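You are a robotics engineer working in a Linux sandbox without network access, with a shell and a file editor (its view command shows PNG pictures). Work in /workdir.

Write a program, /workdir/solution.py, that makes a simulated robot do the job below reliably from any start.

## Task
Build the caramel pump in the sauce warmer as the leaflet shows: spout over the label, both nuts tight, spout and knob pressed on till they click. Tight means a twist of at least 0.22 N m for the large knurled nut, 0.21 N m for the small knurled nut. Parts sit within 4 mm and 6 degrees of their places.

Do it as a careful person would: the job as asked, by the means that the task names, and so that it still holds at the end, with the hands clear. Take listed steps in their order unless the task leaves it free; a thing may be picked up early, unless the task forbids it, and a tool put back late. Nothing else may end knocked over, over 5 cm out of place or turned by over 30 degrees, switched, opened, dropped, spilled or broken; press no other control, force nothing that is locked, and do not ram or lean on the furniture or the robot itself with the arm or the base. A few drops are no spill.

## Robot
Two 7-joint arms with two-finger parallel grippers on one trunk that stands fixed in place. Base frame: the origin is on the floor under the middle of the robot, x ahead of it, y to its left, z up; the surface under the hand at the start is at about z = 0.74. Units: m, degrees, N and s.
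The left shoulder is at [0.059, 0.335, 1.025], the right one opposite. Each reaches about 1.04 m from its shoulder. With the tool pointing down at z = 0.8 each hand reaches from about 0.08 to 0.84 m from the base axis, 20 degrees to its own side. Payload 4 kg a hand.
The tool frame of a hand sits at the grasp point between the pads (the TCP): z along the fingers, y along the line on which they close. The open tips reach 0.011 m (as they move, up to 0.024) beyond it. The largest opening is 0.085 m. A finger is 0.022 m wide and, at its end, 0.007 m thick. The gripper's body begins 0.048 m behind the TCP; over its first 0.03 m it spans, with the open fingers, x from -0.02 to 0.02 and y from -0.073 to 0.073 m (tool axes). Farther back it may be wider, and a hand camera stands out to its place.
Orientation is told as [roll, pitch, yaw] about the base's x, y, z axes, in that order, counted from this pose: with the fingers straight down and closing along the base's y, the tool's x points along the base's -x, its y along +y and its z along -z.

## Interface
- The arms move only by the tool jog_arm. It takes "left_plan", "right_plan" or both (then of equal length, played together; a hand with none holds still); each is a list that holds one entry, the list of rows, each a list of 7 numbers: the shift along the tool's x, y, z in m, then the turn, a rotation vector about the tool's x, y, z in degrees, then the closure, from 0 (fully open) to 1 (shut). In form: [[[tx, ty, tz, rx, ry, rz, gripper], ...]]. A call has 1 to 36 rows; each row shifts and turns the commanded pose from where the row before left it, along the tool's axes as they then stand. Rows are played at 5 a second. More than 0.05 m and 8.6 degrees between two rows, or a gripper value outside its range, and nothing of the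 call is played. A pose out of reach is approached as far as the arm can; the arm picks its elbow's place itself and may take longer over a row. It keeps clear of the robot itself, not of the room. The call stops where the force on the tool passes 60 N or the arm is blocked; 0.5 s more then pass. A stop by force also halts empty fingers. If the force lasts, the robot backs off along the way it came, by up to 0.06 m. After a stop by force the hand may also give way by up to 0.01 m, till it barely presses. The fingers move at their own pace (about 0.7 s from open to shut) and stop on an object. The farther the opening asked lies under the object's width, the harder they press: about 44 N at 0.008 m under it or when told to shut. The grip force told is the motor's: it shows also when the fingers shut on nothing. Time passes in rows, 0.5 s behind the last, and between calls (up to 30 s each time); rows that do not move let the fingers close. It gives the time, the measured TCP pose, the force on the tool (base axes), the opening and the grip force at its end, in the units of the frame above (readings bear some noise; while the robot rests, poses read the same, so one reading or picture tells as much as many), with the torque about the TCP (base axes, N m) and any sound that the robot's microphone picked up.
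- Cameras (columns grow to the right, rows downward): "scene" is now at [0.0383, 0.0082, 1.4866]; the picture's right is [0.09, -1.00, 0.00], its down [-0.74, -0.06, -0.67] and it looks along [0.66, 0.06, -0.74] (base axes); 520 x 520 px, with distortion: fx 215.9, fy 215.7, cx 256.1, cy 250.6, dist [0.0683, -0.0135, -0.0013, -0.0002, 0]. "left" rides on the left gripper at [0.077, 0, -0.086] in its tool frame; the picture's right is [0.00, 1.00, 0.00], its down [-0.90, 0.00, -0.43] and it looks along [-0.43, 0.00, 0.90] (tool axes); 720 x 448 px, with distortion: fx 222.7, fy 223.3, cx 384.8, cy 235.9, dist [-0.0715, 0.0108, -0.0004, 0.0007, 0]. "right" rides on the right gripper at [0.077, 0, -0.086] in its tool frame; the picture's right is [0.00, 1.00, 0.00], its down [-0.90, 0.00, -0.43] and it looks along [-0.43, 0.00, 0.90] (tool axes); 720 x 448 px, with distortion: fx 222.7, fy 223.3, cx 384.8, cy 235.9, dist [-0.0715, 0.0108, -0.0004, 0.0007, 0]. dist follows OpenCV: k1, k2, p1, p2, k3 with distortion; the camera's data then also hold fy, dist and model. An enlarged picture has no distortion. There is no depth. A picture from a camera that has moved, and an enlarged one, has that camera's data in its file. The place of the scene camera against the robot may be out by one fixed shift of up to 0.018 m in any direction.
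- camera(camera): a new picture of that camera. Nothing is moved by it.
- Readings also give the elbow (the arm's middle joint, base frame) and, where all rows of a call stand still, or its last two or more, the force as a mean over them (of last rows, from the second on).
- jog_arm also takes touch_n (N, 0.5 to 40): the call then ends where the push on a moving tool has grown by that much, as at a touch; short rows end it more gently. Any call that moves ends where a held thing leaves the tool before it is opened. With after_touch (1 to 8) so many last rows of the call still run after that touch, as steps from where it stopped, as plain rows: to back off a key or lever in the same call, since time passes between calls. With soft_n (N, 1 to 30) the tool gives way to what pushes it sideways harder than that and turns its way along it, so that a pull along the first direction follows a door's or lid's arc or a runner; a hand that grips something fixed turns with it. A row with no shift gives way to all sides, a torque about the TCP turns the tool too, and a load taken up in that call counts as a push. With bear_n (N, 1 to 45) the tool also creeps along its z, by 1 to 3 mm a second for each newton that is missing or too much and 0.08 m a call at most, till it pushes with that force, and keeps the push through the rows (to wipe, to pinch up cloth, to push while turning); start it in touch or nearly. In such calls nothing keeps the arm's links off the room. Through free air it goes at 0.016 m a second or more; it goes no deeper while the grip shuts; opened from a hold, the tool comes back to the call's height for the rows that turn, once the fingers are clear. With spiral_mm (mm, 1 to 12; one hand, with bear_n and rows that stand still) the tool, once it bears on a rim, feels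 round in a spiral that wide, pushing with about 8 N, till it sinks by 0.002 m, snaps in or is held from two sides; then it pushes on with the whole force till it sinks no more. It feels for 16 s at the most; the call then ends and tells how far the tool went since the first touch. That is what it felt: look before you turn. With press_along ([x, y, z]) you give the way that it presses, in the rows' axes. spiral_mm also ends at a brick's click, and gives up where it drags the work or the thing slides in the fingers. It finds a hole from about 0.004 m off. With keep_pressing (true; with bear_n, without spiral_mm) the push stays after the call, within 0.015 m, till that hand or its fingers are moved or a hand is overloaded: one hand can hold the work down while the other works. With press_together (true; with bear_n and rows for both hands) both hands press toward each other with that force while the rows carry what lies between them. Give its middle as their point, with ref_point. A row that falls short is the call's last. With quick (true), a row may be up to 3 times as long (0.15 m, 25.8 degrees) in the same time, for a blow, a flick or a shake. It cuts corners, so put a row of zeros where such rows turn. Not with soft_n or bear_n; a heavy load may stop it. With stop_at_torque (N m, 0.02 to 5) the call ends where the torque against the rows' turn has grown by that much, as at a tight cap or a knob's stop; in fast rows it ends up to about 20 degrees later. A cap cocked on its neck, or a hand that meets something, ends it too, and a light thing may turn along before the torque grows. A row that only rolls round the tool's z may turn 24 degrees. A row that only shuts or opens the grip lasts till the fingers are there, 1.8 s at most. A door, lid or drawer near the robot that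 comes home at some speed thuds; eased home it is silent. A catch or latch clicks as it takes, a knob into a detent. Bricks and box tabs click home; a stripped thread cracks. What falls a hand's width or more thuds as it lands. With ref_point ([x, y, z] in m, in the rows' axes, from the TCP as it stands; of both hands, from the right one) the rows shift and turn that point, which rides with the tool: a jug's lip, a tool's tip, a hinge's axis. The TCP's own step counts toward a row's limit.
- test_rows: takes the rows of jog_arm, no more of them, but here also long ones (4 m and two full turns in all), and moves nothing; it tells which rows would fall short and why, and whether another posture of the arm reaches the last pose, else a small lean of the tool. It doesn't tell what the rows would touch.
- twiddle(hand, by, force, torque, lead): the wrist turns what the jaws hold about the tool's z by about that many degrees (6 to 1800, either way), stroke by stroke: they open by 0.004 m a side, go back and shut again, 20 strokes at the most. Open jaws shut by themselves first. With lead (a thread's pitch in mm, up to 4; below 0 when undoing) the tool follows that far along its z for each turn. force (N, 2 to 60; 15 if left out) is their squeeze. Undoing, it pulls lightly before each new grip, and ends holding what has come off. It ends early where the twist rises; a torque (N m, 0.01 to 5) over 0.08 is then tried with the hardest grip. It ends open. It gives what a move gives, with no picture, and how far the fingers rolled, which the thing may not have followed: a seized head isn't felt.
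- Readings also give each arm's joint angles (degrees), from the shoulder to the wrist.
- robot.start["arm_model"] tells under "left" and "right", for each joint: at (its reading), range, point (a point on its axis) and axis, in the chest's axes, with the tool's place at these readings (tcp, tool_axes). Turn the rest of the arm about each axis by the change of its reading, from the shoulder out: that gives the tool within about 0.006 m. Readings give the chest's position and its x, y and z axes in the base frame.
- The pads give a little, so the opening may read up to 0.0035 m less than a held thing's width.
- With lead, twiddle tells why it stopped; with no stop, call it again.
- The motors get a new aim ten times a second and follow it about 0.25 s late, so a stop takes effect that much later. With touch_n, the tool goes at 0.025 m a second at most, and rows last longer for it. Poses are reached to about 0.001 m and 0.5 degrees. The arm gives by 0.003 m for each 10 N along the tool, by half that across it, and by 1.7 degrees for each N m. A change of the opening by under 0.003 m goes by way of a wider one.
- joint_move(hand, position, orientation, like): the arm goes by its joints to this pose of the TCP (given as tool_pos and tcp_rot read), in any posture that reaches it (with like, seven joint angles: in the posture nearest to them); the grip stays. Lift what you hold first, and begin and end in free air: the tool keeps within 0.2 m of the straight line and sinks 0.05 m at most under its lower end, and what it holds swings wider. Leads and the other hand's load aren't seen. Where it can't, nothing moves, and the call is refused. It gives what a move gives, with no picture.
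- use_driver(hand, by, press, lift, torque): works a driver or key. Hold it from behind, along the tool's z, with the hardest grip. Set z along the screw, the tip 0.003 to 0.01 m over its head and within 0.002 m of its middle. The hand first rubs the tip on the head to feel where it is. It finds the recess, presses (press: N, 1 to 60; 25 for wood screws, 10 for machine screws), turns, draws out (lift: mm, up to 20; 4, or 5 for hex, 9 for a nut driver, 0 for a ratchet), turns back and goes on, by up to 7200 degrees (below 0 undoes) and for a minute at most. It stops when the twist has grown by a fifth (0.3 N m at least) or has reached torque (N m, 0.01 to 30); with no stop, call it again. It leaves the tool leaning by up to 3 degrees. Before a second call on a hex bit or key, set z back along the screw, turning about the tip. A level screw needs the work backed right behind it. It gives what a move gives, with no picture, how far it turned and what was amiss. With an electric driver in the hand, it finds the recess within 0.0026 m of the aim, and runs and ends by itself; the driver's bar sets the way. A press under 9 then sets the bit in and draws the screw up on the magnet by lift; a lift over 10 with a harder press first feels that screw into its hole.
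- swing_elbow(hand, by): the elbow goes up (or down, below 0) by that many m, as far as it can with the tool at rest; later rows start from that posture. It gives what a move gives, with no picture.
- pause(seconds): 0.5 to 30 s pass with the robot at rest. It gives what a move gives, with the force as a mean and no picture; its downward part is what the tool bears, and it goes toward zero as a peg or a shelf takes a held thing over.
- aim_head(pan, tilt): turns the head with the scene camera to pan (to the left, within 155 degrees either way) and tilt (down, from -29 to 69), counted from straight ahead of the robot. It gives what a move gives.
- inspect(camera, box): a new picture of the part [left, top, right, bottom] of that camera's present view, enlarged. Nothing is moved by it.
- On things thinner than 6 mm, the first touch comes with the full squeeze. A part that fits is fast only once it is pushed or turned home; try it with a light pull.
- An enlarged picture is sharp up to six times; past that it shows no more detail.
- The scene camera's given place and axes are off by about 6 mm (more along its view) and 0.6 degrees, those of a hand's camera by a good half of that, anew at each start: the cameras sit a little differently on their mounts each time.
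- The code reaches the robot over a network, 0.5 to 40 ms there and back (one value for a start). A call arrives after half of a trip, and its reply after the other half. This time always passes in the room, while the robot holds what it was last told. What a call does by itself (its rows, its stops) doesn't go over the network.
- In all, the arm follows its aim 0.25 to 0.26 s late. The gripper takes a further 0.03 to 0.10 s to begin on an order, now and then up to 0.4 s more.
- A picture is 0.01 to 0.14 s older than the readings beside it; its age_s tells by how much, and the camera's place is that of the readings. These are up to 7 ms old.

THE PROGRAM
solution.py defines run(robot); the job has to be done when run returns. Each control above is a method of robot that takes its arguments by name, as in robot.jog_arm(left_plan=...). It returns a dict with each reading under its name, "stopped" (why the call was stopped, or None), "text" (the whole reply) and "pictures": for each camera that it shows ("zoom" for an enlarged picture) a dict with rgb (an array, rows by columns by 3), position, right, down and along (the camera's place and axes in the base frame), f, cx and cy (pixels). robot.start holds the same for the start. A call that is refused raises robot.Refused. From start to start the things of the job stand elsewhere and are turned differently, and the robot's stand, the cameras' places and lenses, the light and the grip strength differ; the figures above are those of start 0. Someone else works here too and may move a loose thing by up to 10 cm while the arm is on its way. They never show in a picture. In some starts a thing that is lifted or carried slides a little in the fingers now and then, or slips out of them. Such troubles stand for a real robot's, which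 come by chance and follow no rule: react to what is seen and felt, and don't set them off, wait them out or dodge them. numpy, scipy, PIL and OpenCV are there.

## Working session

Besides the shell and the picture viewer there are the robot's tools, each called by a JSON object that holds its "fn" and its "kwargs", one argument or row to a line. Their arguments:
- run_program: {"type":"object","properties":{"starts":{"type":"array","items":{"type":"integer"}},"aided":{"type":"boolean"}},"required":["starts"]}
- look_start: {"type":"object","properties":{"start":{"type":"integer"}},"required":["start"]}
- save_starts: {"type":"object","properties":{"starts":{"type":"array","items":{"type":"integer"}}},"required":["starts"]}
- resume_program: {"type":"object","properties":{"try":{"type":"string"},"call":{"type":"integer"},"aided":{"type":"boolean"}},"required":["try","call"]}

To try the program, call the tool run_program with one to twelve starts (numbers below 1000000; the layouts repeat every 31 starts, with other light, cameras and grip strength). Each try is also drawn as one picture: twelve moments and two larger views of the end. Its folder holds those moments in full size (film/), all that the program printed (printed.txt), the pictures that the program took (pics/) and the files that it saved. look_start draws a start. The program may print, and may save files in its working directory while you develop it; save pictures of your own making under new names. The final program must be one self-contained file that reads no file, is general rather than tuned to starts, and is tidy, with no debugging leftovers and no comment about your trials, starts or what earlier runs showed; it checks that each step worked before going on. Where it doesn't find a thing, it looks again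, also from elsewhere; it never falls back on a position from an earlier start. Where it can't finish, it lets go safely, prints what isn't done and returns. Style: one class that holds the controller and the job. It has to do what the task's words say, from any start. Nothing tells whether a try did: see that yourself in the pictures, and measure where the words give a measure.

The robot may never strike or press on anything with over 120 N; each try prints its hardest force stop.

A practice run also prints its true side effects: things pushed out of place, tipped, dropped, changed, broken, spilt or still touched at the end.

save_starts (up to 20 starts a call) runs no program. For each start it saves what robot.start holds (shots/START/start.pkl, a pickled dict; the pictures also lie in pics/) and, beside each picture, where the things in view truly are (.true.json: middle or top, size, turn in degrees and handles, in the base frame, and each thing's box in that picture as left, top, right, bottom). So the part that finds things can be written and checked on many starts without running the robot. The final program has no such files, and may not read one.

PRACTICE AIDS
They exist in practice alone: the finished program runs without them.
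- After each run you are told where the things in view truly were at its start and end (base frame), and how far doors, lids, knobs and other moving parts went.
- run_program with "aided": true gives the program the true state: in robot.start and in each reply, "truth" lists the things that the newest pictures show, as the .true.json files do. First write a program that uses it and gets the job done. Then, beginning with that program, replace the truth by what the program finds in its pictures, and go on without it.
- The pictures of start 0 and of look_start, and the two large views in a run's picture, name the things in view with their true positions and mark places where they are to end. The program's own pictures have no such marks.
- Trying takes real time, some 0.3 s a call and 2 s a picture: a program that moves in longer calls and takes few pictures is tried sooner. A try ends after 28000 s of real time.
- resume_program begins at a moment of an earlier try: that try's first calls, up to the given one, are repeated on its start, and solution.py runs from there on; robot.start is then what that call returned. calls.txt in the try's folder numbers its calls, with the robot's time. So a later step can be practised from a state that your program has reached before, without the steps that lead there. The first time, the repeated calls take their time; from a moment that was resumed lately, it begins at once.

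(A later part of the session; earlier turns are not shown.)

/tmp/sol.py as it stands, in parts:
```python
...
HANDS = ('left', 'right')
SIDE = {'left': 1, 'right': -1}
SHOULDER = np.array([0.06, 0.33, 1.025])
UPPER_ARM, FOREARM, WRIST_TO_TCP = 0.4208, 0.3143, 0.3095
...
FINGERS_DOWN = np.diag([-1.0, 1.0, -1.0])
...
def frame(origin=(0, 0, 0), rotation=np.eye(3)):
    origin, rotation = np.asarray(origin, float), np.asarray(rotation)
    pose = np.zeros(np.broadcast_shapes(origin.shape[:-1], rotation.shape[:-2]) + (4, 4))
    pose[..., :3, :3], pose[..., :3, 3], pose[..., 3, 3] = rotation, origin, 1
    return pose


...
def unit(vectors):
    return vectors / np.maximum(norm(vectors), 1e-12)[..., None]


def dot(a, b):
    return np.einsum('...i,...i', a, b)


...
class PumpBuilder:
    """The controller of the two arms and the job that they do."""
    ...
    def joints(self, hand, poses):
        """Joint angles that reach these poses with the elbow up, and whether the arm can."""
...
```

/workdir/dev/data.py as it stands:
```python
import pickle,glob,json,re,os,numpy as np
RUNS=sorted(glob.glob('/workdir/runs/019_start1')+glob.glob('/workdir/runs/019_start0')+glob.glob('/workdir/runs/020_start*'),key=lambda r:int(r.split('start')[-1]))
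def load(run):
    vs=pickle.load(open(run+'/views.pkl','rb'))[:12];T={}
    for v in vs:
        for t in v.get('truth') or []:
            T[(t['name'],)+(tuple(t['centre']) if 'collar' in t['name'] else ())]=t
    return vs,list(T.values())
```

{"fn": "run_program", "kwargs": {
  "starts": [121,123,145,138,126,125,127,129,132,136,146,153],
  "aided": true
}}

```text
start 121: the program ran to its end; ended at 976 s after 379 calls; force stops 0; side effects: none; picture: runs/029_start121/film.png
truly, at the start (base frame, m): sauce well middle [0.624, 0.182, 0.787], turned -65.0 degrees; pump body middle [0.653, 0.37, 0.796], turned -55.0 degrees; large valve ball middle [0.766, -0.238, 0.749], turned -88.0 degrees; small valve ball middle [0.618, -0.295, 0.746], turned -118.0 degrees; pump spring middle [0.424, 0.022, 0.767], turned -158.0 degrees; pump plunger middle [0.725, -0.064, 0.784], turned 93.0 degrees; pump cover middle [0.385, 0.164, 0.745], turned 56.0 degrees; portion collar middle [0.813, -0.012, 0.746], turned -99.0 degrees; portion collar middle [0.752, -0.148, 0.746], turned -94.0 degrees; large knurled nut middle [0.655, -0.086, 0.749], turned 36.0 degrees; small knurled nut middle [0.337, -0.116, 0.749], turned 36.0 degrees; pump spout middle [0.702, -0.282, 0.749], turned 143.0 degrees; brown pump knob middle [0.489, -0.013, 0.752], turned 55.0 degrees; drying board middle [0.525, -0.225, 0.753], turned -90.0 degrees; leaflet middle [0.868, 0.241, 0.873], turned -100.0 degrees
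truly, at the end (base frame, m): sauce well middle [0.611, 0.04, 0.799], turned -91.0 degrees; pump body middle [0.611, 0.04, 0.812], turned -91.0 degrees; large valve ball middle [0.639, 0.039, 0.775], turned -60.0 degrees; small valve ball middle [0.575, 0.04, 0.772], turned -88.0 degrees; pump spring middle [0.64, 0.04, 0.813], turned 138.0 degrees; pump plunger middle [0.639, 0.039, 0.885], turned 105.0 degrees; pump cover middle [0.612, 0.04, 0.852], turned -91.0 degrees; portion collar middle [0.813, -0.012, 0.746], turned -99.0 degrees; portion collar middle [0.743, -0.145, 0.751], turned -163.0 degrees; large knurled nut middle [0.639, 0.04, 0.866], turned 3.0 degrees; small knurled nut middle [0.575, 0.041, 0.866], turned 2.0 degrees; pump spout middle [0.536, 0.041, 0.888], turned -90.0 degrees; brown pump knob middle [0.489, -0.013, 0.752], turned 55.0 degrees; leaflet middle [0.868, 0.241, 0.873], turned -100.0 degrees; drying board middle [0.525, -0.225, 0.753], turned -90.0 degrees
np.linalg.inv(self.held.grip)
                                                                    ^^^^^^^^^^^^^^
AttributeError: 'NoneType' object has no attribute 'grip'
379 976s end cpu 182 71 pics

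start 123: the program ran to its end; ended at 412 s after 178 calls; force stops 0; side effects: none; picture: runs/029_start123/film.png
truly, at the start (base frame, m): sauce well middle [0.536, 0.11, 0.787], turned 9.0 degrees; pump body middle [0.59, 0.244, 0.796], turned 87.0 degrees; large valve ball middle [0.492, -0.024, 0.749], turned 21.0 degrees; pump spring middle [0.394, -0.4, 0.752], turned -59.0 degrees; pump plunger middle [0.919, -0.241, 0.784], turned -30.0 degrees; pump cover middle [0.559, 0.346, 0.745], turned -121.0 degrees; portion collar middle [0.753, -0.368, 0.746], turned 2.0 degrees; portion collar middle [0.659, -0.157, 0.746], turned -178.0 degrees; large knurled nut middle [0.653, 0.054, 0.749], turned -149.0 degrees; small knurled nut middle [0.551, -0.471, 0.749], turned 167.0 degrees; pump spout middle [0.801, -0.245, 0.749], turned -28.0 degrees; brown pump knob middle [0.768, -0.114, 0.752], turned 63.0 degrees; drying board middle [0.406, -0.288, 0.753], turned -62.0 degrees
truly, at the end (base frame, m): sauce well middle [0.609, -0.061, 0.799], turned 90.0 degrees; pump body middle [0.609, -0.061, 0.812], turned -90.0 degrees; large valve ball middle [0.638, -0.061, 0.775], turned 29.0 degrees; pump spring middle [0.353, -0.421, 0.752], turned -85.0 degrees; pump plunger middle [0.919, -0.241, 0.784], turned -30.0 degrees; pump cover middle [0.559, 0.346, 0.745], turned -121.0 degrees; portion collar middle [0.753, -0.368, 0.746], turned 2.0 degrees; portion collar middle [0.659, -0.157, 0.746], turned -178.0 degrees; large knurled nut middle [0.653, 0.054, 0.749], turned -149.0 degrees; small knurled nut middle [0.551, -0.471, 0.749], turned 167.0 degrees; pump spout middle [0.801, -0.245, 0.749], turned -28.0 degrees;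 brown pump knob middle [0.768, -0.114, 0.752], turned 63.0 degrees; drying board middle [0.406, -0.288, 0.753], turned -62.0 degrees
np.linalg.inv(self.held.grip)
                                                                    ^^^^^^^^^^^^^^
AttributeError: 'NoneType' object has no attribute 'grip'
178 412s end cpu 105 45 pics

start 145: the program ran to its end; ended at 929 s after 372 calls; force stops 0; side effects: none; picture: runs/029_start145/film.png
truly, at the start (base frame, m): sauce well middle [0.612, 0.19, 0.787], turned -101.0 degrees; pump body middle [0.455, 0.253, 0.796], turned -5.0 degrees; large valve ball middle [0.629, -0.056, 0.749], turned 117.0 degrees; small valve ball middle [0.684, -0.329, 0.746], turned -171.0 degrees; pump spring middle [0.695, -0.159, 0.767], turned 178.0 degrees; pump plunger middle [0.681, -0.08, 0.784], turned 161.0 degrees; pump cover middle [0.625, 0.389, 0.745], turned -20.0 degrees; portion collar middle [0.435, -0.196, 0.746], turned -106.0 degrees; portion collar middle [0.677, -0.442, 0.746], turned 56.0 degrees; large knurled nut middle [0.444, -0.001, 0.749], turned 55.0 degrees; small knurled nut middle [0.622, -0.146, 0.749], turned -127.0 degrees; pump spout middle [0.59, -0.344, 0.749], turned 122.0 degrees; brown pump knob middle [0.74, -0.253, 0.752], turned -84.0 degrees; drying board middle [0.525, -0.225, 0.753], turned -90.0 degrees; leaflet middle [0.84, 0.338, 0.873], turned -92.0 degrees
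truly, at the end (base frame, m): sauce well middle [0.61, 0.039, 0.799], turned -90.0 degrees; pump body middle [0.61, 0.039, 0.812], turned -89.0 degrees; small valve ball middle [0.574, 0.038, 0.772], turned -138.0 degrees; pump spring middle [0.638, 0.039, 0.813], turned -174.0 degrees; pump plunger middle [0.638, 0.04, 0.885], turned 175.0 degrees; pump cover middle [0.609, 0.039, 0.852], turned -89.0 degrees; portion collar middle [0.435, -0.196, 0.746], turned -106.0 degrees; portion collar middle [0.677, -0.442, 0.746], turned 56.0 degrees; large knurled nut middle [0.638, 0.04, 0.866], turned 44.0 degrees; small knurled nut middle [0.574, 0.039, 0.866], turned -139.0 degrees; pump spout middle [0.584, -0.343, 0.749], turned 122.0 degrees; brown pump knob middle [0.74, -0.253, 0.752], turned -84.0 degrees; drying board middle [0.525, -0.225, 0.753], turned -90.0 degrees
np.linalg.inv(self.held.grip)
                                                                    ^^^^^^^^^^^^^^
AttributeError: 'NoneType' object has no attribute 'grip'
372 929s end cpu 166 68 pics

start 138: the program ran to its end; ended at 224 s after 79 calls; force stops 0; side effects: none; picture: runs/029_start138/film.png
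truly, at the start (base frame, m): sauce well middle [0.394, -0.076, 0.787], turned -118.0 degrees; pump body middle [0.665, 0.231, 0.796], turned 166.0 degrees; large valve ball middle [0.657, -0.069, 0.761], turned 60.0 degrees; small valve ball middle [0.589, -0.231, 0.746], turned -99.0 degrees; pump spring middle [0.816, -0.297, 0.767], turned -176.0 degrees; pump plunger middle [0.789, -0.218, 0.784], turned -174.0 degrees; pump cover middle [0.487, 0.367, 0.745], turned -50.0 degrees; portion collar middle [0.429, -0.228, 0.746], turned -82.0 degrees; portion collar middle [0.753, -0.408, 0.746], turned -132.0 degrees; large knurled nut middle [0.859, -0.095, 0.749], turned -150.0 degrees; small knurled nut middle [0.593, -0.529, 0.749], turned -34.0 degrees; pump spout middle [0.692, -0.204, 0.749], turned -148.0 degrees; brown pump knob middle [0.641, -0.372, 0.752], turned 34.0 degrees; leaflet middle [0.833, 0.205, 0.873], turned -86.0 degrees; drying board middle [0.525, -0.325, 0.753], turned -90.0 degrees
truly, at the end (base frame, m): sauce well middle [0.394, -0.076, 0.787], turned -118.0 degrees; pump body middle [0.665, 0.231, 0.796], turned 166.0 degrees; large valve ball middle [0.677, 0.061, 0.749], turned 69.0 degrees; small valve ball middle [0.589, -0.231, 0.746], turned -99.0 degrees; pump spring middle [0.816, -0.297, 0.767], turned -176.0 degrees; pump plunger middle [0.789, -0.218, 0.784], turned -174.0 degrees; pump cover middle [0.487, 0.367, 0.745], turned -50.0 degrees; portion collar middle [0.429, -0.228, 0.746], turned -82.0 degrees; portion collar middle [0.753, -0.408, 0.746], turned -132.0 degrees; large knurled nut middle [0.859, -0.095, 0.749], turned -150.0 degrees; small knurled nut middle [0.593, -0.529, 0.749], turned -34.0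 degrees; pump spout middle [0.692, -0.204, 0.749], turned -148.0 degrees; brown pump knob middle [0.641, -0.372, 0.752], turned 34.0 degrees; leaflet middle [0.833, 0.205, 0.873], turned -86.0 degrees; drying board middle [0.525, -0.325, 0.753], turned -90.0 degrees
@ np.linalg.inv(self.held.grip)
                                                                    ^^^^^^^^^^^^^^
AttributeError: 'NoneType' object has no attribute 'grip'
79 224s end cpu 84 26 pics

start 126: the program ran to its end; ended at 219 s after 88 calls; force stops 0; side effects: none; picture: runs/029_start126/film.png
truly, at the start (base frame, m): sauce well middle [0.42, 0.041, 0.787], turned -160.0 degrees; pump body middle [0.668, 0.282, 0.796], turned -100.0 degrees; large valve ball middle [0.684, -0.004, 0.761], turned -148.0 degrees; small valve ball middle [0.486, -0.294, 0.746], turned -124.0 degrees; pump spring middle [0.827, -0.3, 0.767], turned -86.0 degrees; pump plunger middle [0.878, -0.189, 0.784], turned -124.0 degrees; pump cover middle [0.545, 0.408, 0.745], turned -144.0 degrees; portion collar middle [0.684, -0.44, 0.746], turned -35.0 degrees; portion collar middle [0.685, -0.227, 0.746], turned 12.0 degrees; large knurled nut middle [0.733, 0.198, 0.749], turned 53.0 degrees; small knurled nut middle [0.743, 0.111, 0.749], turned -67.0 degrees; pump spout middle [0.437, -0.139, 0.749], turned -156.0 degrees; brown pump knob middle [0.68, -0.365, 0.752], turned 16.0 degrees; drying board middle [0.575, -0.275, 0.753], turned -90.0 degrees
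truly, at the end (base frame, m): sauce well middle [0.429, 0.042, 0.787], turned -159.0 degrees; pump body middle [0.668, 0.282, 0.796], turned -100.0 degrees; large valve ball middle [0.731, -0.15, 0.749], turned 165.0 degrees; small valve ball middle [0.486, -0.294, 0.746], turned -124.0 degrees; pump spring middle [0.827, -0.3, 0.767], turned -86.0 degrees; pump plunger middle [0.878, -0.189, 0.784], turned -124.0 degrees; pump cover middle [0.545, 0.408, 0.745], turned -144.0 degrees; portion collar middle [0.684, -0.44, 0.746], turned -35.0 degrees; portion collar middle [0.685, -0.227, 0.746], turned 12.0 degrees; large knurled nut middle [0.733, 0.198, 0.749], turned 53.0 degrees; small knurled nut middle [0.743, 0.111, 0.749], turned -67.0 degrees; pump spout middle [0.437, -0.139, 0.749], turned -156.0 degrees; brown pump knob middle [0.68, -0.365, 0.752], turned 16.0 degrees; drying board middle [0.575, -0.275, 0.753], turned -90.0 degrees; leaflet middle [0.903, 0.273, 0.873], turned -94.0 degrees
@ np.linalg.inv(self.held.grip)
                                                                    ^^^^^^^^^^^^^^
AttributeError: 'NoneType' object has no attribute 'grip'
88 219s end cpu 83 27 pics

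start 125: the program ran to its end; ended at 559 s after 250 calls; force stops 0; side effects: none; picture: runs/029_start125/film.png
truly, at the start (base frame, m): sauce well middle [0.628, 0.077, 0.787], turned 40.0 degrees; pump body middle [0.461, 0.019, 0.796], turned -120.0 degrees; large valve ball middle [0.636, -0.193, 0.749], turned 92.0 degrees; small valve ball middle [0.428, -0.507, 0.758], turned -26.0 degrees; pump spring middle [0.764, -0.314, 0.767], turned 29.0 degrees; pump plunger middle [0.445, -0.422, 0.784], turned 119.0 degrees; pump cover middle [0.567, 0.297, 0.745], turned 92.0 degrees; portion collar middle [0.84, -0.226, 0.746], turned -125.0 degrees; portion collar middle [0.418, -0.511, 0.746], turned -50.0 degrees; large knurled nut middle [0.905, -0.277, 0.749], turned -27.0 degrees; small knurled nut middle [0.685, -0.455, 0.749], turned 4.0 degrees; pump spout middle [0.698, -0.357, 0.749], turned -176.0 degrees; brown pump knob middle [0.408, -0.234, 0.752], turned -144.0 degrees; drying board middle [0.575, -0.375, 0.753], turned -90.0 degrees
truly, at the end (base frame, m): sauce well middle [0.66, -0.11, 0.799], turned 90.0 degrees; pump body middle [0.66, -0.11, 0.812], turned -90.0 degrees; large valve ball middle [0.702, -0.238, 0.749], turned 121.0 degrees; small valve ball middle [0.624, -0.109, 0.772], turned 13.0 degrees; pump spring middle [0.764, -0.314, 0.767], turned 29.0 degrees; pump plunger middle [0.445, -0.422, 0.784], turned 119.0 degrees; pump cover middle [0.567, 0.297, 0.745], turned 92.0 degrees; portion collar middle [0.84, -0.226, 0.746], turned -125.0 degrees; portion collar middle [0.418, -0.511, 0.746], turned -50.0 degrees; large knurled nut middle [0.905, -0.277, 0.749], turned -27.0 degrees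; small knurled nut middle [0.685, -0.455, 0.749], turned 4.0 degrees; pump spout middle [0.698, -0.357, 0.749], turned -176.0 degrees; brown pump knob middle [0.408, -0.234, 0.752], turned -144.0 degrees; drying board middle [0.575, -0.375, 0.753], turned -90.0 degrees; leaflet middle [0.882, 0.049, 0.873], turned -87.0 degrees; red tape gun middle [0.467, 0.845, 0.769], turned -70.0 degrees
np.linalg.inv(self.held.grip)
                                                                    ^^^^^^^^^^^^^^
AttributeError: 'NoneType' object has no attribute 'grip'
250 559s end cpu 142 56 pics

start 127: the program ran to its end; ended at 1372 s after 550 calls; force stops 0; side effects: none; picture: runs/029_start127/film.png
truly, at the start (base frame, m): sauce well middle [0.497, 0.122, 0.787], turned -93.0 degrees; pump body middle [0.634, 0.243, 0.796], turned 88.0 degrees; large valve ball middle [0.555, -0.392, 0.757], turned -136.0 degrees; pump spring middle [0.636, -0.092, 0.767], turned 156.0 degrees; pump plunger middle [0.667, -0.173, 0.784], turned -77.0 degrees; pump cover middle [0.51, 0.445, 0.745], turned 16.0 degrees; portion collar middle [0.673, -0.268, 0.746], turned 56.0 degrees; portion collar middle [0.71, -0.423, 0.746], turned -125.0 degrees; large knurled nut middle [0.8, -0.1, 0.749], turned 132.0 degrees; small knurled nut middle [0.409, 0.013, 0.749], turned 22.0 degrees; pump spout middle [0.425, -0.109, 0.749], turned -173.0 degrees; brown pump knob middle [0.76, -0.301, 0.752], turned 81.0 degrees; drying board middle [0.565, -0.315, 0.753], turned -99.0 degrees; leaflet middle [0.834, 0.247, 0.873], turned -90.0 degrees
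truly, at the end (base frame, m): sauce well middle [0.61, -0.011, 0.799], turned -90.0 degrees; pump body middle [0.471, 0.193, 0.762], turned -90.0 degrees; large valve ball middle [0.555, -0.392, 0.757], turned -136.0 degrees; pump spring middle [0.636, -0.092, 0.767], turned 156.0 degrees; pump plunger middle [0.667, -0.173, 0.784], turned -77.0 degrees; pump cover middle [0.51, 0.445, 0.745], turned 16.0 degrees; portion collar middle [0.673, -0.268, 0.746], turned 56.0 degrees; portion collar middle [0.71, -0.423, 0.746], turned -125.0 degrees; large knurled nut middle [0.8, -0.1, 0.749], turned 132.0 degrees; small knurled nut middle [0.409, 0.013, 0.749], turned 22.0 degrees; pump spout middle [0.425, -0.109, 0.749], turned -173.0 degrees; brown pump knob middle [0.76, -0.301, 0.752], turned 81.0 degrees
 as the body would not go into its place. Not done: body, small ball, large ball, spring, plunger, cover, small nut, large nut, spout, first collar, second collar, knob.
550 1372s end cpu 160 65 pics

start 129: the program ran to its end; ended at 244 s after 95 calls; force stops 0; side effects: none; picture: runs/029_start129/film.png
truly, at the start (base frame, m): sauce well middle [0.517, 0.015, 0.787], turned -49.0 degrees; pump body middle [0.607, 0.19, 0.796], turned 12.0 degrees; large valve ball middle [0.555, -0.141, 0.749], turned 119.0 degrees; small valve ball middle [0.488, -0.471, 0.746], turned 129.0 degrees; pump spring middle [0.676, -0.275, 0.752], turned 89.0 degrees; pump plunger middle [0.473, -0.239, 0.784], turned -148.0 degrees; pump cover middle [0.618, 0.371, 0.745], turned 15.0 degrees; portion collar middle [0.51, -0.191, 0.746], turned 111.0 degrees; portion collar middle [0.845, -0.476, 0.746], turned 146.0 degrees; large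 knurled nut middle [0.754, -0.194, 0.749], turned -114.0 degrees; small knurled nut middle [0.742, -0.363, 0.749], turned 136.0 degrees; pump spout middle [0.769, -0.326, 0.749], turned 50.0 degrees; brown pump knob middle [0.658, -0.507, 0.752], turned -100.0 degrees; drying board middle [0.605, -0.31, 0.753], turned -91.0 degrees; leaflet middle [0.809, 0.24, 0.873], turned -92.0 degrees
truly, at the end (base frame, m): sauce well middle [0.66, -0.059, 0.799], turned -90.0 degrees; pump body middle [0.608, 0.18, 0.796], turned 7.0 degrees; large valve ball middle [0.555, -0.141, 0.749], turned 119.0 degrees; small valve ball middle [0.488, -0.471, 0.746], turned 129.0 degrees; pump spring middle [0.676, -0.275, 0.752], turned 89.0 degrees; pump plunger middle [0.473, -0.239, 0.784], turned -148.0 degrees; pump cover middle [0.618, 0.371, 0.745], turned 15.0 degrees; portion collar middle [0.51, -0.191, 0.746], turned 111.0 degrees; portion collar middle [0.845, -0.476, 0.746], turned 146.0 degrees; large knurled nut middle [0.754, -0.194, 0.749], turned -114.0 degrees; small knurled nut middle [0.742, -0.363, 0.749], turned 136.0 degrees; pump spout middle [0.769, -0.326, 0.749], turned 50.0 degrees; brown pump knob middle [0.658, -0.507, 0.752], turned -100.0 degrees; leaflet middle [0.809, 0.24, 0.873], turned -92.0 degrees; drying board middle [0.605, -0.31, 0.753], turned -91.0 degrees
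@ np.linalg.inv(self.held.grip)
                                                                    ^^^^^^^^^^^^^^
AttributeError: 'NoneType' object has no attribute 'grip'
95 244s end cpu 82 29 pics

start 132: the program ran to its end; ended at 492 s after 223 calls; force stops 0; side effects: none; picture: runs/029_start132/film.png
truly, at the start (base frame, m): sauce well middle [0.766, 0.148, 0.787], turned -180.0 degrees; pump body middle [0.461, 0.141, 0.796], turned 110.0 degrees; large valve ball middle [0.479, 0.06, 0.749], turned -29.0 degrees; small valve ball middle [0.62, -0.129, 0.746], turned -167.0 degrees; pump spring middle [0.429, -0.381, 0.752], turned -87.0 degrees; pump plunger middle [0.645, -0.207, 0.784], turned 15.0 degrees; pump cover middle [0.617, 0.276, 0.745], turned 52.0 degrees; portion collar middle [0.702, -0.29, 0.746], turned 71.0 degrees; portion collar middle [0.715, -0.171, 0.746], turned 167.0 degrees; large knurled nut middle [0.57, -0.169, 0.749], turned 97.0 degrees; small knurled nut middle [0.879, -0.115, 0.749], turned -73.0 degrees; pump spout middle [0.431, -0.184, 0.752], turned 3.0 degrees; brown pump knob middle [0.662, -0.351, 0.752], turned 55.0 degrees; drying board middle [0.485, -0.275, 0.753], turned -87.0 degrees
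truly, at the end (base frame, m): sauce well middle [0.66, -0.009, 0.799], turned -90.0 degrees; pump body middle [0.66, -0.01, 0.812], turned -90.0 degrees; large valve ball middle [0.688, -0.01, 0.775], turned -73.0 degrees; pump spring middle [0.688, -0.01, 0.813], turned -57.0 degrees; pump plunger middle [0.648, -0.199, 0.784], turned 20.0 degrees; pump cover middle [0.617, 0.276, 0.745], turned 52.0 degrees; portion collar middle [0.702, -0.29, 0.746], turned 71.0 degrees; portion collar middle [0.715, -0.171, 0.746], turned 167.0 degrees; large knurled nut middle [0.57, -0.169, 0.749], turned 97.0 degrees; small knurled nut middle [0.879, -0.115, 0.749], turned -73.0 degrees; pump spout middle [0.431, -0.184, 0.752], turned 3.0 degrees; brown pump knob middle [0.662, -0.351, 0.752], turned 55.0 degrees; leaflet middle [0.941, 0.145, 0.873], turned -86.0 degrees; drying board middle [0.485, -0.275, 0.753], turned -87.0 degrees
np.linalg.inv(self.held.grip)
                                                                    ^^^^^^^^^^^^^^
AttributeError: 'NoneType' object has no attribute 'grip'
223 492s end cpu 119 51 pics

start 136: the program ran to its end; ended at 408 s after 172 calls; force stops 0; side effects: none; picture: runs/029_start136/film.png
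truly, at the start (base frame, m): sauce well middle [0.439, 0.171, 0.787], turned -140.0 degrees; pump body middle [0.684, 0.209, 0.796], turned 6.0 degrees; large valve ball middle [0.45, 0.051, 0.749], turned -127.0 degrees; small valve ball middle [0.608, -0.07, 0.746], turned -153.0 degrees; pump spring middle [0.508, -0.122, 0.775], turned -128.0 degrees; pump plunger middle [0.423, -0.138, 0.784], turned -9.0 degrees; pump cover middle [0.528, 0.327, 0.745], turned 86.0 degrees; portion collar middle [0.784, -0.083, 0.746], turned -49.0 degrees; portion collar middle [0.661, -0.156, 0.746], turned -132.0 degrees; large knurled nut middle [0.641, -0.087, 0.749], turned 61.0 degrees; small knurled nut middle [0.519, -0.046, 0.749], turned -167.0 degrees; pump spout middle [0.458, -0.455, 0.749], turned 24.0 degrees; brown pump knob middle [0.754, -0.344, 0.752], turned -177.0 degrees; drying board middle [0.536, -0.226, 0.753], turned -90.0 degrees
truly, at the end (base frame, m): sauce well middle [0.61, 0.04, 0.799], turned -90.0 degrees; pump body middle [0.61, 0.039, 0.812], turned -90.0 degrees; large valve ball middle [0.638, 0.04, 0.775], turned 174.0 degrees; small valve ball middle [0.574, 0.039, 0.772], turned -171.0 degrees; pump spring middle [0.483, -0.132, 0.756], turned -34.0 degrees; pump plunger middle [0.423, -0.138, 0.784], turned -9.0 degrees; pump cover middle [0.528, 0.327, 0.745], turned 86.0 degrees; portion collar middle [0.784, -0.083, 0.746], turned -49.0 degrees; portion collar middle [0.661, -0.156, 0.746], turned -132.0 degrees; large knurled nut middle [0.641, -0.087, 0.749], turned 61.0 degrees; small knurled nut middle [0.519, -0.046, 0.749], turned -167.0 degrees; pump spout middle [0.458, -0.455, 0.749], turned 24.0 degrees; brown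 pump knob middle [0.754, -0.344, 0.752], turned -177.0 degrees; drying board middle [0.536, -0.226, 0.753], turned -90.0 degrees; leaflet middle [0.83, 0.351, 0.873], turned -91.0 degrees
np.linalg.inv(self.held.grip)
                                                                    ^^^^^^^^^^^^^^
AttributeError: 'NoneType' object has no attribute 'grip'
172 408s end cpu 108 44 pics

start 146: the program ran to its end; ended at 255 s after 102 calls; force stops 0; side effects: none; picture: runs/029_start146/film.png
truly, at the start (base frame, m): sauce well middle [0.651, -0.026, 0.787], turned 10.0 degrees; pump body middle [0.459, 0.063, 0.796], turned 67.0 degrees; large valve ball middle [0.792, -0.239, 0.749], turned -53.0 degrees; small valve ball middle [0.426, -0.202, 0.746], turned 15.0 degrees; pump spring middle [0.518, -0.371, 0.752], turned 105.0 degrees; pump plunger middle [0.462, -0.123, 0.784], turned -5.0 degrees; pump cover middle [0.603, 0.147, 0.745], turned -143.0 degrees; portion collar middle [0.765, -0.508, 0.746], turned 28.0 degrees; portion collar middle [0.597, -0.496, 0.746], turned 88.0 degrees; large knurled nut middle [0.761, -0.222, 0.749], turned 116.0 degrees; small knurled nut middle [0.554, -0.61, 0.749], turned -55.0 degrees; pump spout middle [0.754, -0.306, 0.749], turned -80.0 degrees; brown pump knob middle [0.656, -0.342, 0.752], turned 11.0 degrees; drying board middle [0.463, -0.446, 0.753], turned -83.0 degrees; leaflet middle [0.838, 0.147, 0.873], turned -92.0 degrees
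truly, at the end (base frame, m): sauce well middle [0.611, -0.159, 0.799], turned -90.0 degrees; pump body middle [0.458, 0.06, 0.796], turned 64.0 degrees; large valve ball middle [0.792, -0.239, 0.749], turned -53.0 degrees; small valve ball middle [0.426, -0.202, 0.746], turned 15.0 degrees; pump spring middle [0.518, -0.371, 0.752], turned 105.0 degrees; pump plunger middle [0.462, -0.123, 0.784], turned -5.0 degrees; pump cover middle [0.603, 0.147, 0.745], turned -143.0 degrees; portion collar middle [0.765, -0.508, 0.746], turned 28.0 degrees; portion collar middle [0.597, -0.496, 0.746], turned 88.0 degrees; large knurled nut middle [0.761, -0.222, 0.749], turned 116.0 degrees; small knurled nut middle [0.554, -0.61, 0.749], turned -55.0 degrees; pump spout middle [0.754, -0.306, 0.749], turned -80.0 degrees; brown pump knob middle [0.656, -0.342, 0.752], turned 11.0 degrees; red tape gun middle [0.418, 0.794, 0.769], turned -70.0 degrees; leaflet middle [0.838, 0.147, 0.873], turned -92.0 degrees; drying board middle [0.463, -0.446, 0.753], turned -83.0 degrees
 np.linalg.inv(self.held.grip)
                                                                    ^^^^^^^^^^^^^^
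AttributeError: 'NoneType' object has no attribute 'grip'
102 255s end cpu 87 32 pics

start 153: the program ran to its end; ended at 206 s after 70 calls; force stops 0; side effects: none; picture: runs/029_start153/film.png
truly, at the start (base frame, m): sauce well middle [0.493, 0.141, 0.787], turned -101.0 degrees; pump body middle [0.586, 0.257, 0.796], turned 79.0 degrees; large valve ball middle [0.445, 0.049, 0.749], turned 96.0 degrees; small valve ball middle [0.708, -0.277, 0.746], turned -13.0 degrees; pump spring middle [0.449, -0.123, 0.767], turned 15.0 degrees; pump plunger middle [0.601, -0.214, 0.749], turned 27.0 degrees; pump cover middle [0.529, 0.411, 0.745], turned -115.0 degrees; portion collar middle [0.558, 0.053, 0.746], turned 156.0 degrees; portion collar middle [0.636, -0.216, 0.746], turned 10.0 degrees; large knurled nut middle [0.781, -0.169, 0.749], turned 2.0 degrees; small knurled nut middle [0.387, -0.436, 0.749], turned -9.0 degrees; pump spout middle [0.71, -0.367, 0.749], turned 6.0 degrees; brown pump knob middle [0.432, -0.295, 0.752], turned 18.0 degrees; drying board middle [0.525, -0.325, 0.753], turned -90.0 degrees
truly, at the end (base frame, m): sauce well middle [0.503, 0.133, 0.787], turned -103.0 degrees; pump body middle [0.586, 0.257, 0.796], turned 79.0 degrees; large valve ball middle [0.445, 0.049, 0.749], turned 96.0 degrees; small valve ball middle [0.708, -0.277, 0.746], turned -13.0 degrees; pump spring middle [0.449, -0.123, 0.767], turned 15.0 degrees; pump plunger middle [0.601, -0.214, 0.749], turned 27.0 degrees; pump cover middle [0.529, 0.411, 0.745], turned -115.0 degrees; portion collar middle [0.558, 0.053, 0.746], turned 156.0 degrees; portion collar middle [0.636, -0.216, 0.746], turned 10.0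 degrees; large knurled nut middle [0.781, -0.169, 0.749], turned 2.0 degrees; small knurled nut middle [0.387, -0.436, 0.749], turned -9.0 degrees; pump spout middle [0.71, -0.367, 0.749], turned 6.0 degrees; brown pump knob middle [0.432, -0.295, 0.752], turned 18.0 degrees; drying board middle [0.525, -0.325, 0.753], turned -90.0 degrees; leaflet middle [0.861, 0.231, 0.873], turned -78.0 degrees
@ np.linalg.inv(self.held.grip)
                                                                    ^^^^^^^^^^^^^^
AttributeError: 'NoneType' object has no attribute 'grip'
70 206s end cpu 79 25 pics
```

```bash
cd /workdir && tail -22 runs/029_start153/log.txt | cut -c1-170; for s in 121 123 145 138 126 125 129 132 136 146; do grep -A3 "FORCED" runs/029_start$s/log.txt | tail -4 | cut -c1-110 | tr '\n' '|'; echo; done; echo; grep -v "  travel failed" runs/029_start127/log.txt | sed -n '/===== body/,$p' | cut -c1-150 | head -50
```

```text
  File "solution.py", line 1654, in install
    if self.bring(thing, step):
       ~~~~~~~~~~^^^^^^^^^^^^^
  File "solution.py", line 1541, in bring
    return self.insert(move, step)
           ~~~~~~~~~~~^^^^^^^^^^^^
  File "solution.py", line 1740, in insert
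    s.m=m;return super().insert(m,step)
                 ~~~~~~~~~~~~~~^^^^^^^^
  File "solution.py", line 1487, in insert
    if self.lower(hand, step, pose, over_rod):
       ~~~~~~~~~~^^^^^^^^^^^^^^^^^^^^^^^^^^^^
  File "solution.py", line 1744, in lower
    ok=super().lower(hand,step,pose,over_rod);s.say('lower',step.part,ok,f'h-seat {(s.held_height(hand)-step.seat)*1e3:.1f}' if s.held else 'lost',s.readings[hand+'_wrist
  File "solution.py", line 1505, in lower
    if not (self.follow(hand, [self.tool_for(pose, step.entry + 0.006)], step=0.005, touch_n=4)
                               ~~~~~~~~~~~~~^^^^^^^^^^^^^^^^^^^^^^^^^^
  File "solution.py", line 1435, in tool_for
    return shifted(pose, (height - pose[2, 3]) * Z) @ np.linalg.inv(self.held.grip)
                                                                    ^^^^^^^^^^^^^^
AttributeError: 'NoneType' object has no attribute 'grip'
70 206s end cpu 79 25 pics
378 974s FORCED DROP first collar [ 724.6 -102.2  809.1] gap 0|The first collar slipped out of the fingers.|Traceback (most recent call last):|  File "solution.py", line 1778, in run|
177 410s FORCED DROP spring [ 340. -440.  777.] gap 0|The spring slipped out of the fingers.|Traceback (most recent call last):|  File "solution.py", line 1778, in run|
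371 926s FORCED DROP spout [ 600.7 -347.3  770.6] gap 0|The spout slipped out of the fingers.|Traceback (most recent call last):|  File "solution.py", line 1778, in run|
78 222s FORCED DROP large ball [670.   80.  783.9] gap 15|The large ball slipped out of the fingers.|Traceback (most recent call last):|  File "solution.py", line 1778, in run|
87 215s FORCED DROP well [434.9  37.7 807.3] gap 0|The well slipped out of the fingers.|Traceback (most recent call last):|  File "solution.py", line 1778, in run|
249 557s FORCED DROP large ball [ 710. -250.  774.] gap 15|The large ball slipped out of the fingers.|Traceback (most recent call last):|  File "solution.py", line 1778, in run|
94 240s FORCED DROP body [607.3 175.3 816. ] gap 0|The body slipped out of the fingers.|Traceback (most recent call last):|  File "solution.py", line 1778, in run|
222 490s FORCED DROP plunger [ 651.1 -179.   803.9] gap 0|The plunger slipped out of the fingers.|Traceback (most recent call last):|  File "solution.py", line 1778, in run|
171 406s FORCED DROP spring [526.9 -99.  804.9] gap 0|The spring slipped out of the fingers.|Traceback (most recent call last):|  File "solution.py", line 1778, in run|
101 250s FORCED DROP body [467.3  49.1 816.3] gap 0|The body slipped out of the fingers.|Traceback (most recent call last):|  File "solution.py", line 1778, in run|

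80 221s ===== body cpu 85
82 227s study body True 0.91 v1 moved 0 err[-0.8 -0.4  0.4] tilt 0.0/0 yaw0.5
82 227s plan body left final [610.  -10.4 756. ] tilt 15>15 pad [ 28.   0. 104.] 1s
91 240s pick body True gap 31.2 
92 246s   ! jog_arm {} stopped in row 26 (left hand): the held thing left the tool; the commanded pose is now the   follow
The body slipped out of the fingers.
98 264s study body True 0.71 v2 moved 1 err[ 0.4 -0.6 -1.2] tilt 93.2/93 yaw0.0
98 264s plan body left final [597.8 210.7 764.6] tilt 3>3 pad [28.  0. 55.] 1s
110 281s pick body True gap 32.5 
111 282s   ! jog_arm {} stopped in row 3 (left hand): the held thing left the tool; the commanded pose is now the    follow
The body slipped out of the fingers.
111 282s set_down False
117 300s study body True 0.72 v2 moved 1 err[ 0.9 -1.1 -1. ] tilt 93.3/93 yaw-0.1
117 300s plan body left final [597.8 210.7 764.6] tilt 3>3 pad [28.  0. 55.] 1s
125 315s pick body True gap 31.7 
128 321s   ! jog_arm {'touch_n': 3} stopped in row 6 (left hand): the force on the tool changed by as much as was asked; the c   follow
130 324s set_down True
132 326s study body True 0.80 v1 moved 1 err[-0.9 -0.4 -0.7] tilt 93.4/93 yaw0.2
132 326s plan body left relay [596. 210. 740.] tilt 48>45 pad [ 28.   0. 104.] 1s
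141 343s pick body True gap 31.1 
142 352s   ! jog_arm {} None  ['left hand out of reach, approached as far as the arm can'] follow
143 352s   ! jog_arm {} None  ['left hand out of reach, approached as far as the arm can'] follow
143 352s set_down False
147 365s   ! jog_arm {'touch_n': 3} stopped in row 7 (left hand): the force on the tool changed by as much as was asked; the c   follow
149 367s set_down True
151 374s study body True 0.79 v1 moved 1 err[-0.6 -1.1 -1.1] tilt 93.3/93 yaw0.3
151 374s plan body left relay [596. 210. 740.] tilt 48>45 pad [ 28.   0. 104.] 1s
164 394s pick body True gap 31.0 
165 403s   ! jog_arm {} None  ['left hand out of reach, approached as far as the arm can'] follow
166 404s   ! jog_arm {} None  ['left hand out of reach, approached as far as the arm can'] follow
166 404s set_down False
169 415s   ! jog_arm {'touch_n': 3} stopped in row 7 (left hand): the force on the tool changed by as much as was asked; the c   follow
171 418s set_down True
173 424s study body True 0.80 v1 moved 1 err[-0.2 -1.2 -1.3] tilt 93.3/93 yaw0.4
173 424s plan body left relay [596. 210. 740.] tilt 48>45 pad [ 28.   0. 104.] 1s
182 441s pick body True gap 31.2 
183 449s   ! jog_arm {} None  ['left hand out of reach, approached as far as the arm can'] follow
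184 450s   ! jog_arm {} None  ['left hand out of reach, approached as far as the arm can'] follow
184 450s set_down False
188 462s   ! jog_arm {'touch_n': 3} stopped in row 7 (left hand): the force on the tool changed by as much as was asked; the c   follow
190 464s set_down True
192 471s study body True 0.80 v1 moved 0 err[ 0.7  0.1 -1.3] tilt 93.1/93 yaw-0.0
192 471s plan body left relay [596. 210. 740.] tilt 48>45 pad [ 28.   0. 104.] 1s
203 489s pick body True gap 31.1 
204 497s   ! jog_arm {} None  ['left hand out of reach, approached as far as the arm can'] follow
205 498s   ! jog_arm {} None  ['left hand out of reach, approached as far as the arm can'] follow
205 498s set_down False
209 510s   ! jog_arm {'touch_n': 3} stopped in row 7 (left hand): the force on the tool changed by as much as was asked; the c   follow
211 513s set_down True
213 519s study body True 0.79 v1 moved 1 err[ 0.2 -0.3 -1.3] tilt 93.1/93 yaw0.1
```

```bash
cd /workdir; python3 - <<'EOF'
T=[eval(l) for l in open('/workdir/runs/029_start127/trace.txt')]
for t in T:
    if t[0] in (91,92,109,110,111,141,142,143,144,145,146) and t[1]!='inspect':
        d=t[4];print(t[0],t[2],d['time_s'],d['left_tool_pos'],d['left_tcp_rot'],d['left_opening'],d['left_joint angles'],[ (k,v) for k,v in d.items() if 'allow' in k or 'reach' in k])
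EOF
```

```text
91 follow 240.5 [0.6032, 0.2389, 0.8786] [0.2, -14.7, 88.6] 0.0312 [8.5, 45.3, -16.7, 74.1, 27.4, 69.6, 59.0] [("left joints allow a turn about the tool's z of", [130.0, -290.0])]
92 follow 246.3 [0.6325, 0.0405, 0.9851] [5.4, -8.1, -123.7] 0.0 [25.0, 46.6, 6.9, 47.9, -14.2, 82.5, -75.6] [("left joints allow a turn about the tool's z of", [270.0, -110.0])]
109 follow 280.3 [0.7009, 0.1636, 0.7801] [-0.4, 3.1, 81.7] 0.0311 [3.4, 65.3, -26.9, 51.5, 23.2, 66.8, 73.7] [("left joints allow a turn about the tool's z of", [110.0, -280.0])]
110 follow 281.2 [0.7011, 0.1648, 0.802] [-0.5, 3.1, 81.7] 0.0325 [3.3, 63.6, -27.2, 50.8, 22.8, 68.9, 73.9] [("left joints allow a turn about the tool's z of", [110.0, -280.0])]
111 follow 282.4 [0.6926, 0.1721, 0.8178] [-0.4, 3.0, 85.7] 0.0 [2.6, 60.9, -26.6, 53.7, 21.8, 68.6, 70.2] [("left joints allow a turn about the tool's z of", [120.0, -280.0])]
141 follow 342.7 [0.5343, 0.3119, 0.79] [-0.5, -47.8, -44.7] 0.0311 [-66.9, 75.6, -66.8, 124.8, -63.3, -17.1, -31.9] [("left joints allow a turn about the tool's z of", [360.0, -170.0])]
142 follow 351.5 [0.591, 0.2418, 0.8582] [-32.7, -7.3, 154.1] 0.0313 [48.1, 50.8, 37.9, 83.5, -174.3, -56.6, -176.1] [('left hand out of reach, approached as far as the arm can', 'row 33 (row 33: joint 5, 7 at its end (1 is at the shoulder); short by 0.003 m and 4.0 degrees)'), ("left joints allow a turn about the tool's z of", [360.0, 0.0])]
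143 follow 352.4 [0.5909, 0.242, 0.8588] [-32.4, -7.9, 154.6] 0.0313 [47.6, 51.0, 37.7, 82.6, -174.5, -57.8, -175.9] [('left hand out of reach, approached as far as the arm can', 'row 2 (row 2: joint 5, 7 at its end (1 is at the shoulder); short by 0.004 m and 6.0 degrees)'), ("left joints allow a turn about the tool's z of", [360.0, 0.0])]
144 follow 360.9 [0.5337, 0.3147, 0.798] [0.2, -48.3, -45.1] 0.0311 [-29.4, 46.5, -5.2, 126.5, -103.5, 42.7, -7.8] [("left joints allow a turn about the tool's z of", [190.0, -250.0])]
145 follow 361.6 [0.5337, 0.3143, 0.7978] [0.2, -48.4, -45.0] 0.0311 [-29.4, 46.6, -5.2, 126.6, -103.8, 42.8, -7.5] [("left joints allow a turn about the tool's z of", [190.0, -250.0])]
146 follow 363.0 [0.5333, 0.315, 0.7803] [0.2, -48.7, -45.1] 0.0311 [-29.3, 49.8, -4.6, 126.3, -106.1, 44.2, -3.6] [("left joints allow a turn about the tool's z of", [190.0, -250.0])]
```

View /workdir/runs/029_start127/film.png

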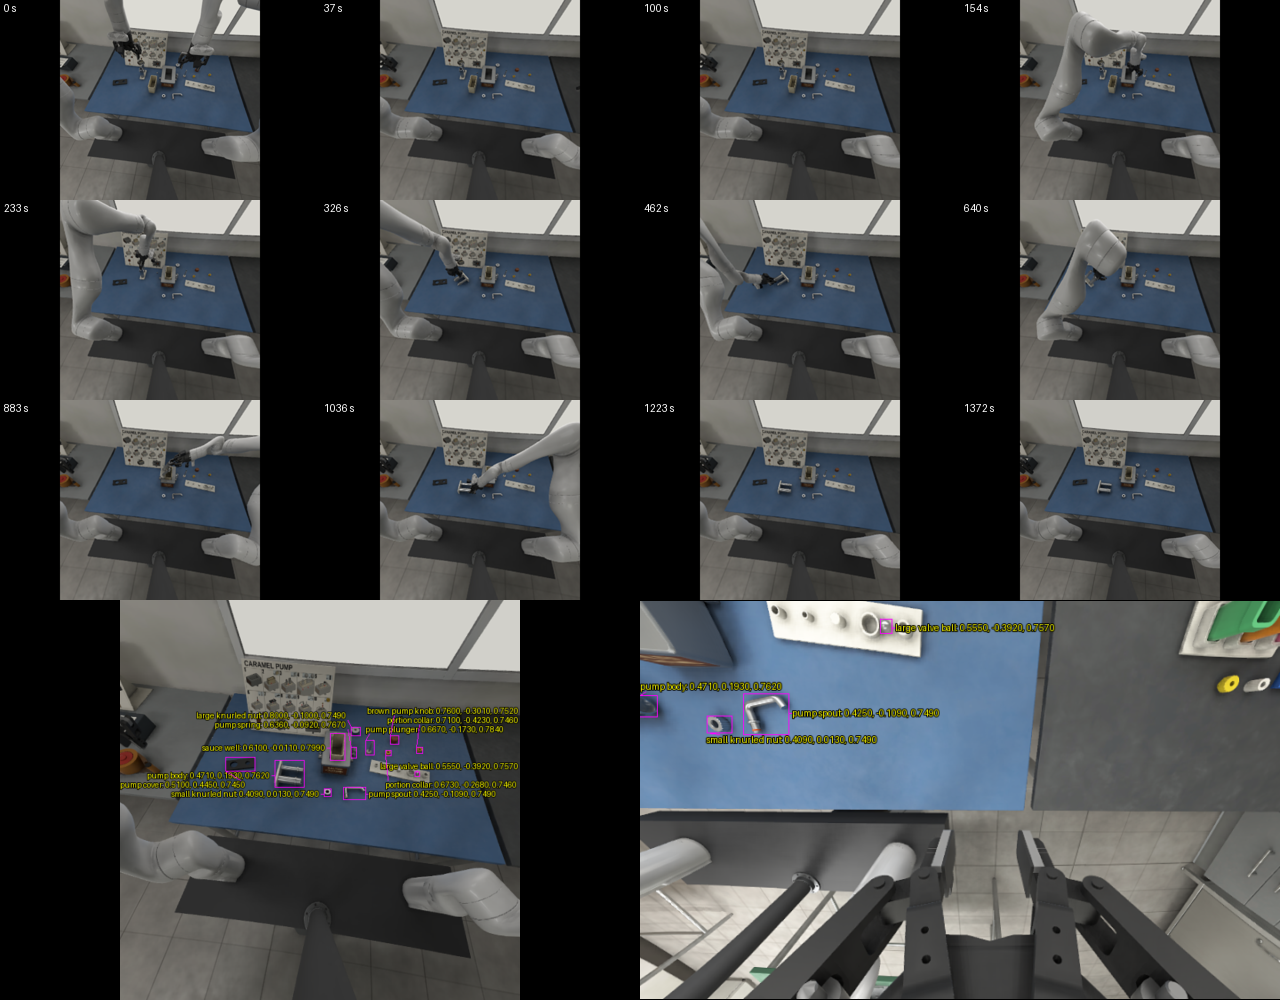

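```bash
cd /workdir && sed -n '/===== body/,$p' runs/029_start127/log.txt | awk '$1>213 || /^The/' | grep -v "set_down True\|study body True\|touch_n': 3.*follow" | sed "s/! jog_arm {} None  \['\(.*\) hand out of reach.*/REACH \1/" | cut -c1-170 | sed -n '3,60p'
```

```text
227 540s pick body True gap 31.3 
228 548s   REACH left
229 549s   REACH left
229 549s   travel failed set_down left [624.  197.7 881.9] [  32.   63.    0.   50.   37.   95. -128.] [48.2, 51.4, 38.7, 82.9, -175.1, -57.5, -175.5]
229 549s set_down False
236 569s plan body left relay [596. 210. 740.] tilt 48>45 pad [ 28.   0. 104.] 1s
245 586s pick body True gap 31.2 
246 594s   REACH left
247 596s   REACH left
247 596s   travel failed set_down left [624.  196.8 881.5] [  32.   63.    0.   49.   37.   95. -128.] [48.4, 50.9, 38.7, 83.5, -175.0, -57.0, -175.8]
247 596s set_down False
255 617s plan body left relay [596. 210. 740.] tilt 48>45 pad [ 28.   0. 104.] 1s
262 632s pick body True gap 31.4 
263 640s   REACH left
264 641s   REACH left
264 641s   travel failed set_down left [624.  197.7 882.6] [  32.   62.    0.   50.   37.   95. -128.] [57.3, 44.9, 43.7, 100.7, -175.1, -48.2, -175.6]
264 641s set_down False
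272 663s plan body left relay [596. 210. 740.] tilt 48>45 pad [ 28.   0. 104.] 1s
280 680s pick body True gap 31.3 
281 683s   ! jog_arm {} stopped in row 9 (left hand): the held thing left the tool; the commanded pose is now the    follow
The body slipped out of the fingers.
281 683s   travel failed set_down left [624.  197.  881.9] [  32.   63.    0.   49.   37.   95. -128.] [-42.9, 39.8, -35.3, 131.8, -135.4, 13.4, -21.0]
281 683s set_down False
287 708s plan body left relay [474.  245.  764.6] tilt 12>12 pad [28.  0. 55.] 1s
296 724s pick body True gap 31.3 
303 740s plan body right final [610.  -10.4 756. ] tilt 34>60 pad [ 28.   0. 104.] 0s
315 762s pick body True gap 31.3 
326 793s lower body False h-seat 59.9 [-1.0, -1.2, 2.9]
The body did not go in.
335 817s lower body False h-seat 60.2 [0.1, -0.7, 3.2]
The body did not go in.
346 843s lower body False h-seat 60.0 [-0.5, -0.6, 3.2]
The body did not go in.
354 867s lower body False h-seat 59.9 [-0.9, -1.3, 3.2]
The body did not go in.
361 889s lower body False h-seat 63.1 [-0.4, -0.2, 4.3]
The body did not go in.
370 914s plan body right final [610.  -10.4 756. ] tilt 33>60 pad [ 28.   0. 104.] 1s
379 933s pick body True gap 30.9 
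385 956s lower body False h-seat 88.2 [-0.6, -2.6, 3.1]
The body did not go in.
392 973s lower body False h-seat 88.9 [-0.4, -1.1, 4.3]
The body did not go in.
399 990s lower body False h-seat 87.9 [-0.2, -2.1, 4.3]
The body did not go in.
407 1008s lower body False h-seat 88.2 [-0.1, -1.3, 3.5]
The body did not go in.
415 1027s lower body False h-seat 88.8 [-0.3, -1.1, 3.9]
The body did not go in.
424 1051s plan body right final [610.  -10.4 756. ] tilt 33>60 pad [ 28.   0. 104.] 0s
433 1071s pick body True gap 31.1 
444 1103s lower body False h-seat 61.9 [-1.4, 0.0, 3.6]
The body did not go in.
453 1127s lower body False h-seat 61.8 [-1.0, -0.8, 4.1]
The body did not go in.
462 1152s lower body False h-seat 61.6 [-0.7, -0.2, 3.7]
The body did not go in.
474 1179s lower body False h-seat 60.9 [-0.3, 0.2, 4.7]
```

```bash
cd /workdir/dev && cat > elb.py <<'EOF'
from pk import *
D=[]
for d in sorted(glob.glob('/workdir/runs/02[5-9]*')):
    try: T=[eval(l) for l in open(d+'/trace.txt')]
    except Exception: continue
    for t in T:
        for h in HANDS:
            if h+'_joint angles' in t[4] and t[1]=='jog_arm':
                r=t[4];P=frame(r[h+'_tool_pos'],Rotation.from_euler('xyz',r[h+'_tcp_rot'],degrees=True).as_matrix()@FINGERS_DOWN)
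                m=np.array([1,SIDE[h],1]);w=(P[:3,3]-WRIST_TO_TCP*P[:3,2])*m-SHOULDER;e=np.array(r[h+'_elbow'])*m-SHOULDER
                u=unit(w);up=unit(Z-dot(Z,u)*u);out=np.cross(up,u)
                sw=np.degrees(np.arctan2(dot(e,out),dot(e,up)))
                D.append([sw,*PumpBuilder.joints(None,h,P)[0],*r[h+'_joint angles'],int(d.split('start')[-1]),t[0]])
D=np.array(D);print(len(D),'swivel pct',np.percentile(D[:,0],[1,10,50,90,99]))
print('real j6 - nominal pct',np.percentile(D[:,13]-D[:,6],[.2,1,10,50,90,99]))
low=D[D[:,13]<22];seen=set()
for r in low:
    k=(r[15],r[16]//25)
    if k not in seen and len(seen)<22: seen.add(k);print(r[15:].astype(int),'sw',round(r[0]),'nom',r[1:8].round().astype(int),'real',r[8:15].round().astype(int))
for lo in range(-130,130,40):
    s=D[(D[:,5]>lo)&(D[:,5]<=lo+40)]
    if len(s): print('nom j5',lo,len(s),'sw',np.percentile(s[:,0],[5,50,95]).round())
EOF
python3 elb.py
```

```text
14868 swivel pct [-28.16  -6.36  13.68  43.59  88.8 ]
real j6 - nominal pct [-65.96 -52.03  -4.7    0.55   7.05  13.33]
[  3 171] sw 50 nom [ -4  44   0 108 -80  39 137] real [-39  62 -58 107  41  14  34]
[  3 375] sw 2 nom [ 31  18   0 129   0  22   1] real [ 27  18  -5 128   4  22  -3]
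[  3 400] sw 89 nom [  -1   68    0  110 -104   96  -94] real [ -45  105  -73  109  -49   19 -113]
[32 56] sw 4 nom [-25  21   0 134   0  13  -1] real [-31  21  -7 134  11  14 -12]
[ 32 110] sw 1 nom [-26  21   0 134  -1  13   1] real [-26  22   0 134  -2  13   3]
[ 33 334] sw 3 nom [ 28  17   0 129   0  21   0] real [ 22  18  -7 129   6  21  -6]
[36 62] sw 8 nom [-18  26   0 126   1  16  -1] real [-29  27 -14 126  25  17 -24]
[ 36 100] sw -12 nom [ 23  28   0 113  52  22 -82] real [ 42  29  27 114  14  15 -47]
[ 36 162] sw 12 nom [-18  26   0 127   1  15  -1] real [-35  28 -22 126  37  18 -36]
[ 36 411] sw 5 nom [ 42  19   0 128   1  21  -1] real [ 33  19 -11 128  11  22 -11]
[ 36 468] sw -2 nom [ 17  27   0 123   1  18   0] real [ 22  27   6 123  -8  19   8]
[ 39 337] sw 1 nom [ 22  15   0 133   0  20   0] real [ 22  15   1 133  -1  20   1]
[ 39 356] sw 1 nom [ 38  14   0 134   1  19  -1] real [ 40  14   3 134  -2  20   2]
[ 44 159] sw 0 nom [ 30  43   0 107 -43  21  84] real [ 31  43   2 107 -46  22  87]
[51 53] sw 3 nom [ 29  28   0 122   1  19  -1] real [ 26  28  -3 122   4  19  -5]
[ 51 146] sw 5 nom [ 29  28   0 122   2  18  -2] real [ 24  28  -6 122  10  18 -11]
[ 53 192] sw 24 nom [-23  39   0 117 -67  30 -49] real [-46  45 -34 116 -21  14 -90]
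[ 53 241] sw 18 nom [ 10  43   0 101 -34  25  73] real [ -5  45 -23 100   6  22  39]
[ 53 384] sw 2 nom [ 23  14   0 135   0  19  -1] real [ 19  14  -5 134   4  19  -4]
[44 90] sw -5 nom [ 38  29   0 118   0  20   0] real [ 47  30  12 119 -17  21  17]
[ 44 101] sw -3 nom [ 37  27   0 122  -1  19   0] real [ 45  27  11 123 -16  20  16]
[50 45] sw 27 nom [ 13  43   0  95 -65  36 108] real [ -8  48 -34  94 -22  21  76]
nom j5 -130 336 sw [-0. 36. 99.]
nom j5 -90 1112 sw [21. 47. 88.]
nom j5 -50 1269 sw [-6. 24. 60.]
nom j5 -10 12041 sw [-15.  10.  42.]
nom j5 30 95 sw [-28. -12.  29.]
nom j5 70 15 sw [-14.  -4.  -1.]
```

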